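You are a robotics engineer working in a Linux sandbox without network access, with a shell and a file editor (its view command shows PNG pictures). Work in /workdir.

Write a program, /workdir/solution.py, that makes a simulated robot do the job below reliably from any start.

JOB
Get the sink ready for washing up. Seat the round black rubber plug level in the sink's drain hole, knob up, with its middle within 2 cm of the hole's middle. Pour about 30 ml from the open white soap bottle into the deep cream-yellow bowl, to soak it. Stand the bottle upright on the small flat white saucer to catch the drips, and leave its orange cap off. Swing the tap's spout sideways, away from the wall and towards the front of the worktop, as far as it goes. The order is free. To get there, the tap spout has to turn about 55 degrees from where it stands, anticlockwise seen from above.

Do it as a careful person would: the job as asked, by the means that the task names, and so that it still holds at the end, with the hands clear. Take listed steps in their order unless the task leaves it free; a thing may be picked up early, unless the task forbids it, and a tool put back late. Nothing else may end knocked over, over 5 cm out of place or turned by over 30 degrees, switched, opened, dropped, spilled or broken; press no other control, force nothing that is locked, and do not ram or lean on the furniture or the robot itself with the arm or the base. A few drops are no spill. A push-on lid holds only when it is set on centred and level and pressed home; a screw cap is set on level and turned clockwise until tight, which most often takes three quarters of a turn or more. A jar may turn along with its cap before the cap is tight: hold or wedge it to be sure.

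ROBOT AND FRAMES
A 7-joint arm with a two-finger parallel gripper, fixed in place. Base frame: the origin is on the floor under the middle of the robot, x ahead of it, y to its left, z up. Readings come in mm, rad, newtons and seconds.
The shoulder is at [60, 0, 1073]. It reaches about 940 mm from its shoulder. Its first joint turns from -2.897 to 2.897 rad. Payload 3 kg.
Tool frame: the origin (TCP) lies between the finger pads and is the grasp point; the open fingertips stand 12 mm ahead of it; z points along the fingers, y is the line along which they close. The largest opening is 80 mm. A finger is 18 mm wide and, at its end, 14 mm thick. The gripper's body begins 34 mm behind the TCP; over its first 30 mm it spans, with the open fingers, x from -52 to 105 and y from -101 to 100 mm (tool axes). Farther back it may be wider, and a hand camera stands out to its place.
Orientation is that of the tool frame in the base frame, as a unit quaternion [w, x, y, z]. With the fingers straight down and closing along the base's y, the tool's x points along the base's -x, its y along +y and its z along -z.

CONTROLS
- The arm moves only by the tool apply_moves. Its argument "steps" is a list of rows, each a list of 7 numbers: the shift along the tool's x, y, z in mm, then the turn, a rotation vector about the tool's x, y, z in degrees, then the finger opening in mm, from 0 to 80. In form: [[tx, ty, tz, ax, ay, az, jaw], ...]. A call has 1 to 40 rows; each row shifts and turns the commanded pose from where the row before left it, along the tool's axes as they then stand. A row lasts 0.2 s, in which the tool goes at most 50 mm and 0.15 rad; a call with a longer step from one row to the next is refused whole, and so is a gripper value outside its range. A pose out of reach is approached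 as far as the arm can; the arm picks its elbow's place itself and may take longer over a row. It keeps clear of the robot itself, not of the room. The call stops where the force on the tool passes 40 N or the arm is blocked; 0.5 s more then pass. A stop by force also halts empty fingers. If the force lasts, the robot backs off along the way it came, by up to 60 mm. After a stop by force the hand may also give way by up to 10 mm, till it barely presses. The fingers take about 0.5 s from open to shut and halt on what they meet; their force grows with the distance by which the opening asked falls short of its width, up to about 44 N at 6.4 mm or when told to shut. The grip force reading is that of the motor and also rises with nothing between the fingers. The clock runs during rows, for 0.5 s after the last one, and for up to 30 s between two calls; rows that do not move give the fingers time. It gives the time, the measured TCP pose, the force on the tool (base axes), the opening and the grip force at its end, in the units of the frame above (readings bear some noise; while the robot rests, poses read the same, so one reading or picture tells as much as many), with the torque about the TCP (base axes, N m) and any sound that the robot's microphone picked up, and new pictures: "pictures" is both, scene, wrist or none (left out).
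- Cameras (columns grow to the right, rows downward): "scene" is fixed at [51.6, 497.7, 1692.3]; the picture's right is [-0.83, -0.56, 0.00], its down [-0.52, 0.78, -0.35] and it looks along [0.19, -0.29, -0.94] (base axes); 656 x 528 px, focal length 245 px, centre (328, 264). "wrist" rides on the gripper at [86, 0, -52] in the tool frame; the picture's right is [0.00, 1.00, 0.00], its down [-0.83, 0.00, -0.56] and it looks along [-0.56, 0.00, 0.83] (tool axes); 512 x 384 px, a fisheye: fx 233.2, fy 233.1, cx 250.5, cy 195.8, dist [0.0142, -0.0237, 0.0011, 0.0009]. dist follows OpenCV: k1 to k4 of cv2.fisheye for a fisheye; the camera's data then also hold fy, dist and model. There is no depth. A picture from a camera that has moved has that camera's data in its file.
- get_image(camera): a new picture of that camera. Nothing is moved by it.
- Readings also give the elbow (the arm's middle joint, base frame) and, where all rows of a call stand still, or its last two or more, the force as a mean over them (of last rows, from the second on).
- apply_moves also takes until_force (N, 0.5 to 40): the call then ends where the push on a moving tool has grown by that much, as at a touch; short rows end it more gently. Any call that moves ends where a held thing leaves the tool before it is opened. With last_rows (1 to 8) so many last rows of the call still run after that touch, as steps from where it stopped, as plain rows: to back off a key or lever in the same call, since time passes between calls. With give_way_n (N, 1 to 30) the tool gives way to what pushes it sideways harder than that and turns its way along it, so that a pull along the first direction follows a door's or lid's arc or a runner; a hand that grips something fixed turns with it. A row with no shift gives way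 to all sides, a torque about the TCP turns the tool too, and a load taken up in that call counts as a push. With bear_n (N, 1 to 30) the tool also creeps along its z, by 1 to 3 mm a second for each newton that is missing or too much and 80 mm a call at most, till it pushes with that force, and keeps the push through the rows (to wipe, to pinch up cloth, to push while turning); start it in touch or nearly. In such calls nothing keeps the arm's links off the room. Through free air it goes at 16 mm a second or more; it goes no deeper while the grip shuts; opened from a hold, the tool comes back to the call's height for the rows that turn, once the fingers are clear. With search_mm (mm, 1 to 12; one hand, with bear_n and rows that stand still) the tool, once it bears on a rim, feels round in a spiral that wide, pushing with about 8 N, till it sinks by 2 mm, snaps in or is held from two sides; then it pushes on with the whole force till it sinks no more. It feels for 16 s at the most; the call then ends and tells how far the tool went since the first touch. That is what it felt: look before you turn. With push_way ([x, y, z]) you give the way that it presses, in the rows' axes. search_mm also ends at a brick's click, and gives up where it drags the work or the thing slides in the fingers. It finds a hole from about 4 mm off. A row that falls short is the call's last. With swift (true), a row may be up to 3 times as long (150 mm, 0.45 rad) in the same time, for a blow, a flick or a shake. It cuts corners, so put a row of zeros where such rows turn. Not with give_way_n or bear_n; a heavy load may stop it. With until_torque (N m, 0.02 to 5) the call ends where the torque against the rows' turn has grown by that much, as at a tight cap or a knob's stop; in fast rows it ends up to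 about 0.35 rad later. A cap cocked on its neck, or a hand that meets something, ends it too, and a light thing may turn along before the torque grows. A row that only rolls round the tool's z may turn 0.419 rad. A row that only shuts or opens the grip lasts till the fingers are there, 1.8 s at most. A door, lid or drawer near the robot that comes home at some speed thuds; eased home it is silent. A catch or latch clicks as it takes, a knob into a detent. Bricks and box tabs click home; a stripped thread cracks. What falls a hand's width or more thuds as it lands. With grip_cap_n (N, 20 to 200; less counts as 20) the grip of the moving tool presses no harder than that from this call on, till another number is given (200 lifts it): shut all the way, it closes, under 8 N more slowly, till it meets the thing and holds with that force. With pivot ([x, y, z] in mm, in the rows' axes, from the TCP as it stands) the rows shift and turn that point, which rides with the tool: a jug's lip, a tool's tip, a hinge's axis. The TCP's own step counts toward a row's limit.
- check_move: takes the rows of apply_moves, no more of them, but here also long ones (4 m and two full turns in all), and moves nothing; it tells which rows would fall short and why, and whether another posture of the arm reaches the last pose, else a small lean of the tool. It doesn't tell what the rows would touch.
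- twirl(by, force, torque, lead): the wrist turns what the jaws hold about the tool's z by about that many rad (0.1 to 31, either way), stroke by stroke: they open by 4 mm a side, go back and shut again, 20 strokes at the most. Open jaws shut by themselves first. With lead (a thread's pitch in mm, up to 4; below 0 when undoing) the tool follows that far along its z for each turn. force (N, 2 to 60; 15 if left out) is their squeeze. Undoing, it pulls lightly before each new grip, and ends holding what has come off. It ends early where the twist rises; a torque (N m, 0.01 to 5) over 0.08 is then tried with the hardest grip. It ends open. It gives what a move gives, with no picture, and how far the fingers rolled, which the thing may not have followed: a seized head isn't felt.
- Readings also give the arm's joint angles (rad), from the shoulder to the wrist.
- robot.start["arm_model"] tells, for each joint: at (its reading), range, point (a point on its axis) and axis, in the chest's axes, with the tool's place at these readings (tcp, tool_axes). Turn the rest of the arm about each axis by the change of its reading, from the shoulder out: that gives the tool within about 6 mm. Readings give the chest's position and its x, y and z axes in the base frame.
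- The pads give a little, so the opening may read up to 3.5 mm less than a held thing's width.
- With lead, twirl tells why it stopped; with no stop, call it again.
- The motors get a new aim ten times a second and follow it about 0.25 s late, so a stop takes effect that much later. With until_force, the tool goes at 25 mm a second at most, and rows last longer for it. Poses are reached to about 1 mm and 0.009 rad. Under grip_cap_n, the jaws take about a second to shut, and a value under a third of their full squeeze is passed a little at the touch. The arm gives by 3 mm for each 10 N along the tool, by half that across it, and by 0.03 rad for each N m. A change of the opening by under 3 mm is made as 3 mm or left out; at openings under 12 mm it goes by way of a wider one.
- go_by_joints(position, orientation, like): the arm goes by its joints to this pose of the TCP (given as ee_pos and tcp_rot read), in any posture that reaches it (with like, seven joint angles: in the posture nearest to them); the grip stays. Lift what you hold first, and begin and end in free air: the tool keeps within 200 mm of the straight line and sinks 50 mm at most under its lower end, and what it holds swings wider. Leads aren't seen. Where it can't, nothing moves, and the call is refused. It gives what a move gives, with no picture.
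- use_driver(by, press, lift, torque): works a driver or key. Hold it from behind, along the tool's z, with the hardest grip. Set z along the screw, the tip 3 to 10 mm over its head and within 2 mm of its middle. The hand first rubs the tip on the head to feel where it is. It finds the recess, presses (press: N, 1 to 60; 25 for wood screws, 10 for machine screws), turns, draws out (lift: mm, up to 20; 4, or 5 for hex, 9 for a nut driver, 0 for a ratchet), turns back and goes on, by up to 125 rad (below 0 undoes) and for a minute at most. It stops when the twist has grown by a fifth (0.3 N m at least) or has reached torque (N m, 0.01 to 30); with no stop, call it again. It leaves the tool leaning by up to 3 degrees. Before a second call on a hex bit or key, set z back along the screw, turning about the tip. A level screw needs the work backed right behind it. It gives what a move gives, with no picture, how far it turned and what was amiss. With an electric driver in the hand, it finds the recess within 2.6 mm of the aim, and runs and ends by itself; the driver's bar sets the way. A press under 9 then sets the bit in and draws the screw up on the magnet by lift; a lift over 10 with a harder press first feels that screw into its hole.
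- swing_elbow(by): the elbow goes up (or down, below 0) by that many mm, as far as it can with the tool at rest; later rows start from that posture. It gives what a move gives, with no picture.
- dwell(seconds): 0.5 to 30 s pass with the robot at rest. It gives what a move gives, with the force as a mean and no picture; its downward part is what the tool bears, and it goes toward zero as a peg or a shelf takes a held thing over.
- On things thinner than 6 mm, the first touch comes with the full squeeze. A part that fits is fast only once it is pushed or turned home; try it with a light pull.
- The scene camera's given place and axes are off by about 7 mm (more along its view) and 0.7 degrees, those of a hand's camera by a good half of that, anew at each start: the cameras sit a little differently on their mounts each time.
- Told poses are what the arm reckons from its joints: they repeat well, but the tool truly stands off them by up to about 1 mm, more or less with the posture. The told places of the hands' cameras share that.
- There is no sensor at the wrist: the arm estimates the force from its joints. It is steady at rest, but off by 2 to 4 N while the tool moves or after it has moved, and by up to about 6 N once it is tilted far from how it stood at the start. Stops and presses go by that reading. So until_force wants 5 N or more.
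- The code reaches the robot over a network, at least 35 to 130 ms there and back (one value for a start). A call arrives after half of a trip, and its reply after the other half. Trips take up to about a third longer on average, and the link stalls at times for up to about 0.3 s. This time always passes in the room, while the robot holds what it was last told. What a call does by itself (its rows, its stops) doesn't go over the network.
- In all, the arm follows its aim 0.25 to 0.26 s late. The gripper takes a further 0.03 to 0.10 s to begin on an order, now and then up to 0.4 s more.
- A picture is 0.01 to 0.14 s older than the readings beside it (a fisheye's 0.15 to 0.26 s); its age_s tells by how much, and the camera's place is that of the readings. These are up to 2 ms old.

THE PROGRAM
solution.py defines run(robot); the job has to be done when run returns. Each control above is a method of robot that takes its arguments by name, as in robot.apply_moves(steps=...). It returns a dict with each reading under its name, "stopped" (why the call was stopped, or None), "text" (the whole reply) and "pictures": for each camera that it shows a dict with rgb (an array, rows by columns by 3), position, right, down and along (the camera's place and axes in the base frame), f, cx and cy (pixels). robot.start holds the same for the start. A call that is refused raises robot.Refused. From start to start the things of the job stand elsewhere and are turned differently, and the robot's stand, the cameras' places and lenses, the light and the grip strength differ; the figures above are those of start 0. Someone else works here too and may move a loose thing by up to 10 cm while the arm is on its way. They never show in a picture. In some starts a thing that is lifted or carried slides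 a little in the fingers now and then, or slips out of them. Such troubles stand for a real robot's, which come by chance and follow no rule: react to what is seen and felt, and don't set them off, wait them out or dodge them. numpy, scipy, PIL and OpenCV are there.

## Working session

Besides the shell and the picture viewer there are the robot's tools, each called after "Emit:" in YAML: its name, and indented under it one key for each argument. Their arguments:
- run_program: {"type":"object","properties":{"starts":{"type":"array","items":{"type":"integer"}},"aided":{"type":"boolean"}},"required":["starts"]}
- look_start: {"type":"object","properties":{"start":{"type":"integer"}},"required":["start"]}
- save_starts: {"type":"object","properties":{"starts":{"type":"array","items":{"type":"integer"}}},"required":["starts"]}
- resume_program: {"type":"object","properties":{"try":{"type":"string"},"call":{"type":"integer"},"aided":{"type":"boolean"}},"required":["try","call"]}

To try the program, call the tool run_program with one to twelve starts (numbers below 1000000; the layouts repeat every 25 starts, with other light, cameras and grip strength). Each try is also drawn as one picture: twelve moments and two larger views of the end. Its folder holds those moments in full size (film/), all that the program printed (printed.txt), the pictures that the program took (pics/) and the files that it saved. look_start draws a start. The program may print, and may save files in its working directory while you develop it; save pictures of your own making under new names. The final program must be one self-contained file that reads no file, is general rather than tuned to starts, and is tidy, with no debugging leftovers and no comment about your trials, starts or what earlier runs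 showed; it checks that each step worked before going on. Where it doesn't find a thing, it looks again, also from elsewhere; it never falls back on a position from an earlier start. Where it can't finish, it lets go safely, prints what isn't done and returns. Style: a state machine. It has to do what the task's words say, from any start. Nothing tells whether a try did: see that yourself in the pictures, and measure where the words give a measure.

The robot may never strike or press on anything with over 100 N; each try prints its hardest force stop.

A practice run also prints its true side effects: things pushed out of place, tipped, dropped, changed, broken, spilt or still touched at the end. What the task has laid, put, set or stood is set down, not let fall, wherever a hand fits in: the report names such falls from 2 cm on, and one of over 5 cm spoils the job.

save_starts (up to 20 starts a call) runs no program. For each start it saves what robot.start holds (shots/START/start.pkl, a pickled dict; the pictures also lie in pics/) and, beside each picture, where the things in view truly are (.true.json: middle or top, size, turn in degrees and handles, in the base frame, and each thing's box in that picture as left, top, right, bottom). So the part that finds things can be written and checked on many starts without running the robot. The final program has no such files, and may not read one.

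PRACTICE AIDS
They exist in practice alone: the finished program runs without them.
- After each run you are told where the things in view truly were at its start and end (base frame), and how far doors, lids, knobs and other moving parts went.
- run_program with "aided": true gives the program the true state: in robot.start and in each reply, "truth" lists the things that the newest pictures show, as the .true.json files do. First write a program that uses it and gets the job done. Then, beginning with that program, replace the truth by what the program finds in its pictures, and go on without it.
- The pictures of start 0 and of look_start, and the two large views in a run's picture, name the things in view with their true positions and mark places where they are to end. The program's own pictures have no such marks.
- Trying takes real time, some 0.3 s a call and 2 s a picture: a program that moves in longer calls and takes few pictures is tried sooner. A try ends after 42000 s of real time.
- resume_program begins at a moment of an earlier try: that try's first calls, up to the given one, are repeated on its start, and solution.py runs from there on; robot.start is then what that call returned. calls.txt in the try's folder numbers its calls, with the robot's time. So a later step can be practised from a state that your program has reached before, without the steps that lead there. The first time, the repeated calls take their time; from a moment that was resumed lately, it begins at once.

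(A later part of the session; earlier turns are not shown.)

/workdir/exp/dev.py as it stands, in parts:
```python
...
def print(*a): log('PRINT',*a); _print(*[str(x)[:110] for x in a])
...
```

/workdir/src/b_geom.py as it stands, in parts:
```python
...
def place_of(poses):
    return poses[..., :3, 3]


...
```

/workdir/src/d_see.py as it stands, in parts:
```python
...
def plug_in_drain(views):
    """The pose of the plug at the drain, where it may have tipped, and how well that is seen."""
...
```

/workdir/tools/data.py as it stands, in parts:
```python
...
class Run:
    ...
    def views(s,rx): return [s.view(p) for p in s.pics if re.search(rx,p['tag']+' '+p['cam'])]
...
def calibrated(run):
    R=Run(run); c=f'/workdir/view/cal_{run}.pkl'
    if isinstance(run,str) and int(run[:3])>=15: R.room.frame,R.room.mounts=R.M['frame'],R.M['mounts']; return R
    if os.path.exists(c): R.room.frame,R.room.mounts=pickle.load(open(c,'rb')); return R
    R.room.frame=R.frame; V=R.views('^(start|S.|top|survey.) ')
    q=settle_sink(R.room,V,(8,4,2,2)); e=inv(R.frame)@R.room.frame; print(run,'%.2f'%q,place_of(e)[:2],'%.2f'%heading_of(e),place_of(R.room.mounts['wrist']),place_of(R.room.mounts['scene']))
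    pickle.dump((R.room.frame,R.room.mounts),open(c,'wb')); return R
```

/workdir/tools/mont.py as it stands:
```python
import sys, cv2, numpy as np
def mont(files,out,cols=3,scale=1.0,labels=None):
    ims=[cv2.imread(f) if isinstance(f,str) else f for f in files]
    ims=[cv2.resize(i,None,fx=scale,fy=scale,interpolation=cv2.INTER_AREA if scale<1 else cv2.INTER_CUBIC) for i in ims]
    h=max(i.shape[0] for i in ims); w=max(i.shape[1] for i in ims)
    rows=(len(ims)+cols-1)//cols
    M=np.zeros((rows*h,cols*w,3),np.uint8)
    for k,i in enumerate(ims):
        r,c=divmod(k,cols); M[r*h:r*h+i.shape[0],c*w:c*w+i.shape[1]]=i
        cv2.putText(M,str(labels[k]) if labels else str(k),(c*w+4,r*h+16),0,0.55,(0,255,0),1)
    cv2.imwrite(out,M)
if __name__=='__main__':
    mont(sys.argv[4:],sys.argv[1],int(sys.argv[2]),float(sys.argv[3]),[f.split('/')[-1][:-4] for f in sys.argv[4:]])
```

View /workdir/view/a.png

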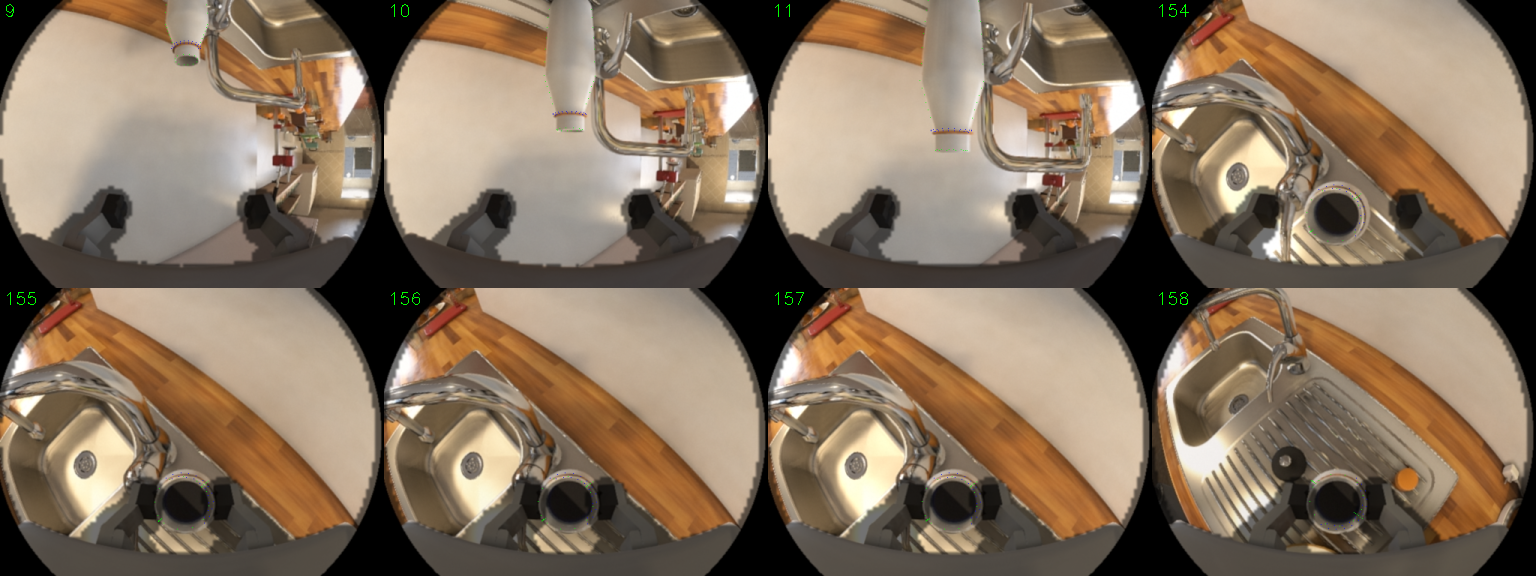

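```bash
cd /workdir && for s in 1 10; do sed -n '/STATE stand_bottle/,/CPU stand_bottle/p' runs/016_start$s/log.txt | grep -v get_i | cut -c1-120; grep 'search saucer' runs/016_start$s/log.txt | head -1; done; for s in 1 2 3 4 5 6 7 8 9 10 11 12; do echo $s $(grep -h spout_heading runs/016_start$s/log.txt | awk '{print $2"/"$3}' | uniq | sed -n '1p;$p') $(grep -h -E 'search (bottle|bowl|saucer|cap|plug) 4' runs/016_start$s/log.txt | sed -E 's/.*search (...)[a-z]* 4 \[[^]]*\] ([0-9.]+).*/\1 \2/' | head -6) ; done
```

```text
STATE stand_bottle bottle
147 stand_bottle apply1 t 169.8 p [-114.5 -476.1 1088.8] z [-47  81 -35] F [-0.8  1.8  0. ] w 56.9 37.4   
   held_grip bottle [-1.1  0.   0.5] piv 0.6 0.57
150 stand_bottle apply13 t 174.4 p [-167.2 -738.4 1087.4] z [ 67  67 -33] F [ 1.6  1.3 -2.4] w 56.5 35.3   
   held_grip bottle [-4.   0.8  0.3] piv 2.1 0.52
   search saucer 1 [-166.6 -737.6  900. ] 0.77 true [-164.8 -739.2  900. ]
155 stand_bottle apply3 t 178.2 p [-167.4 -737.7 1030.9] z [ 67  67 -31] F [-0.5 -0.1 -0.6] w 56.5 35.0   
   held_grip bottle [-3.9  0.5  0.2] piv 2.1 0.46
158 stand_bottle apply1 t 180.4 p [-167.4 -737.9 1030.6] z [ 67  67 -31] F [-0.7  0.4 -0.7] w 56.5 35.6   
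159 stand_bottle apply15 t 182.8 p [-166.8 -738.4 1018.5] z [ 67  67 -31] F [ 1.7 -0.6  2. ] w 56.5 35.0   STOP stopped 
TOUCH bottle 907.9 true [-163.4 -735.   907. ]
   search saucer 1 [-166.7 -737.3  900. ] 0.76 true [-164.8 -739.2  900. ]
162 stand_bottle apply2 t 185.3 p [-166.7 -738.4 1018.5] z [ 67  67 -31] F [ 1.8 -0.6  2. ] w 80.0 0.1   
163 stand_bottle apply3 t 186.5 p [-204.2 -775.3 1035.5] z [ 67  67 -31] F [0.4 1.8 1.2] w 80.0 0.0   
166 stand_bottle apply3 t 188.9 p [-241.8 -811.7 1052.6] z [ 67  67 -31] F [3.  1.7 2.7] w 80.0 0.1   
   search bottle 2 [-160.6 -732.9  908. ] 0.66 true [-160.5 -732.1  908. ]
   search saucer 2 [-165.2 -739.3  900. ] 0.82 true [-164.8 -739.2  900. ]
CPU stand_bottle 0.9
   search saucer 4 [-166.1 -738.6  900. ] 0.84 true [-164.8 -739.2  900. ]
STATE stand_bottle bottle
146 stand_bottle apply1 t 173.8 p [ -41.1 -475.9 1089.2] z [-47  81 -35] F [-0.2  0.4 -3.3] w 56.6 38.3   
   held_grip bottle [-2.1  0.5 -0. ] piv 1.2 0.66
149 stand_bottle apply11 t 178.0 p [-133.5 -750.7 1087.5] z [ 47  82 -32] F [-0.6  0.8 -3.6] w 56.6 38.3   
   held_grip bottle [-2.   0.7 -0.1] piv 1.0 0.64
   search saucer 1 [-133.1 -751.3  900. ] 0.78 true [-133.6 -753.8  900. ]
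154 stand_bottle apply3 t 181.9 p [-133.5 -751.5 1031.7] z [ 48  82 -32] F [-1.1  0.8 -1.1] w 56.6 38.7   
   held_grip bottle [-1.9  0.7  0.1] piv 1.0 0.63
157 stand_bottle apply1 t 184.2 p [-133.7 -751.3 1031.2] z [ 47  82 -33] F [-1.1  1.6 -3.8] w 56.6 38.9   
158 stand_bottle apply15 t 186.6 p [-132.7 -750.9 1018.3] z [ 47  82 -33] F [-0.6  1.5  0.1] w 56.2 38.0   STOP stopped 
TOUCH bottle 907.1 true [-130.8 -748.1  908. ]
   search saucer 1 [-133.6 -748.8  900. ] 0.74 true [-133.6 -753.8  900. ]
161 stand_bottle apply2 t 189.2 p [-132.7 -750.9 1018.3] z [ 47  82 -33] F [-0.5  1.5  0.2] w 80.0 0.1   
162 stand_bottle apply3 t 190.4 p [-159.3 -796.3 1036.9] z [ 47  82 -33] F [-0.1  2.1 -1. ] w 80.0 0.0   
165 stand_bottle apply3 t 192.9 p [-185.3 -840.4 1054.3] z [ 47  82 -33] F [ 0.6  0.5 -0.3] w 80.0 0.0   
   search bottle 2 [-128.3 -748.4  908. ] 0.68 true [-128.7 -746.   908. ]
   search saucer 2 [-130.9 -753.9  900. ] 0.81 true [-133.6 -753.8  900. ]
CPU stand_bottle 0.8
   search saucer 4 [-131.8 -751.7  900. ] 0.86 true [-133.6 -753.8  900. ]
1 135.5/0.44 189.5/0.45 bot 0.53 bow 0.74 sau 0.84 plu 0.82 plu 0.43 cap 0.89
2 135.5/0.51 188.5/0.27 bot 0.52 bow 0.70 sau 0.81 plu 0.88 plu 0.53 cap 0.89
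3 134.5/0.63 189.0/0.44 bot 0.55 bow 0.66 sau 0.83 plu 0.79 plu 0.46 cap 0.82
4 135.0/0.40 189.5/0.32 bot 0.47 bow 0.73 sau 0.86 plu 0.83 plu 0.40 cap 0.88
5 134.5/0.47 135.5/0.49 bot 0.54 bow 0.76 sau 0.86 plu 0.82 plu 0.41 cap 0.85
6 132.0/0.32 189.5/0.31 bot 0.55 bow 0.78 sau 0.82 plu 0.83 plu 0.42 cap 0.88
7 132.5/0.65 189.5/0.46 bot 0.54 bow 0.78 sau 0.88 plu 0.83 plu 0.39 cap 0.86
8 135.0/0.36 189.0/0.31 bot 0.48 bow 0.72 sau 0.88 plu 0.83 plu 0.47 cap 0.57
9 134.0/0.35 189.5/0.35 bot 0.63 bow 0.76 sau 0.86 plu 0.82 plu 0.40 cap 0.88
10 136.0/0.42 185.5/0.26 bot 0.49 bow 0.74 sau 0.86 plu 0.83 plu 0.45 cap 0.88
11 135.0/0.43 188.5/0.33 bot 0.56 bow 0.76 sau 0.77 cap 0.68 bot 0.53 bow 0.78
12 134.5/0.38 189.0/0.34 bot 0.57 bow 0.73 sau 0.78 plu 0.87 plu 0.45 cap 0.89
```

```bash
cd /workdir && cat > /tmp/t.py <<'P'
exec(open('/workdir/tools/data.py').read())
for run in ['015_start0']+[f'016_start{s}' for s in (2,3,4,5,6,8,11,12)]:
    R=calibrated(run); V=[v for v in R.views('^seat_plug wrist') if v.p['grip'] is None][:3]; o=[]
    for W in ([V[0]],[V[1]],V[:2],V[1:],[V[2]]):
        P,f=plug_in_drain(W); o.append('%s %.1f %.2f'%(place_of(P)[:2],np.degrees(np.arccos(P[2,2])),f))
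    print(run,V[-1].p['T']['sink plug']['tilt'],' | '.join(o))
P
python /tmp/t.py
```

```text
015_start0 1 [0.6 3.1] 7.7 0.63 | [2.1 1.8] 2.6 0.74 | [0.9 2.7] 7.0 0.72 | [1.9 1.5] 2.0 0.81 | [1.3 1.2] 1.2 0.82
016_start2 0 [-0.3  3.5] 6.2 0.68 | [0.9 1.9] 2.8 0.79 | [0.9 2.4] 3.3 0.64 | [0.9 1.6] 0.8 0.83 | [0.5 1.1] 1.0 0.82
016_start3 4 [-0.7  4. ] 8.1 0.78 | [0.1 2.5] 5.3 0.82 | [-0.3  3.3] 7.0 0.82 | [0.1 2.1] 4.9 0.86 | [0.1 1.5] 3.3 0.82
016_start4 1 [-0.3  2.6] 6.9 0.71 | [0.7 1.2] 3.4 0.81 | [0.4 1.8] 4.5 0.70 | [0.8 1. ] 1.7 0.86 | [0.5 0.5] 1.8 0.82
016_start5 0 [-0.4  1.8] 5.8 0.64 | [1.3 0.8] 0.3 0.82 | [-0.2  1.7] 6.0 0.74 | [1.  0.5] 0.4 0.86 | [0.4 0.2] 0.1 0.82
016_start6 0 [0.7 2.6] 5.8 0.69 | [1.9 0.9] 1.2 0.79 | [2.2 1.2] 2.6 0.69 | [1.7 0.7] 0.7 0.84 | [1.1 0.1] 0.8 0.82
016_start8 0 [-0.8  2.4] 6.1 0.69 | [0.2 1.1] 1.9 0.81 | [-0.4  1.6] 4.5 0.73 | [0.2 0.8] 1.5 0.86 | [0.  0.3] 0.8 0.82
016_start11 0 [0.6 1.9] 6.2 0.74 | [1.4 0.9] 1.7 0.82 | [1.2 1.2] 3.6 0.71 | [1.3 0.5] 1.1 0.86 | [ 0.9 -0.1] 0.9 0.82
016_start12 0 [-0.8  4.6] 5.9 0.61 | [0.6 3.1] 1.0 0.82 | [-0.6  4.2] 5.8 0.70 | [0.4 2.7] 0.1 0.86 | [0.2 2. ] 0.5 0.82
```

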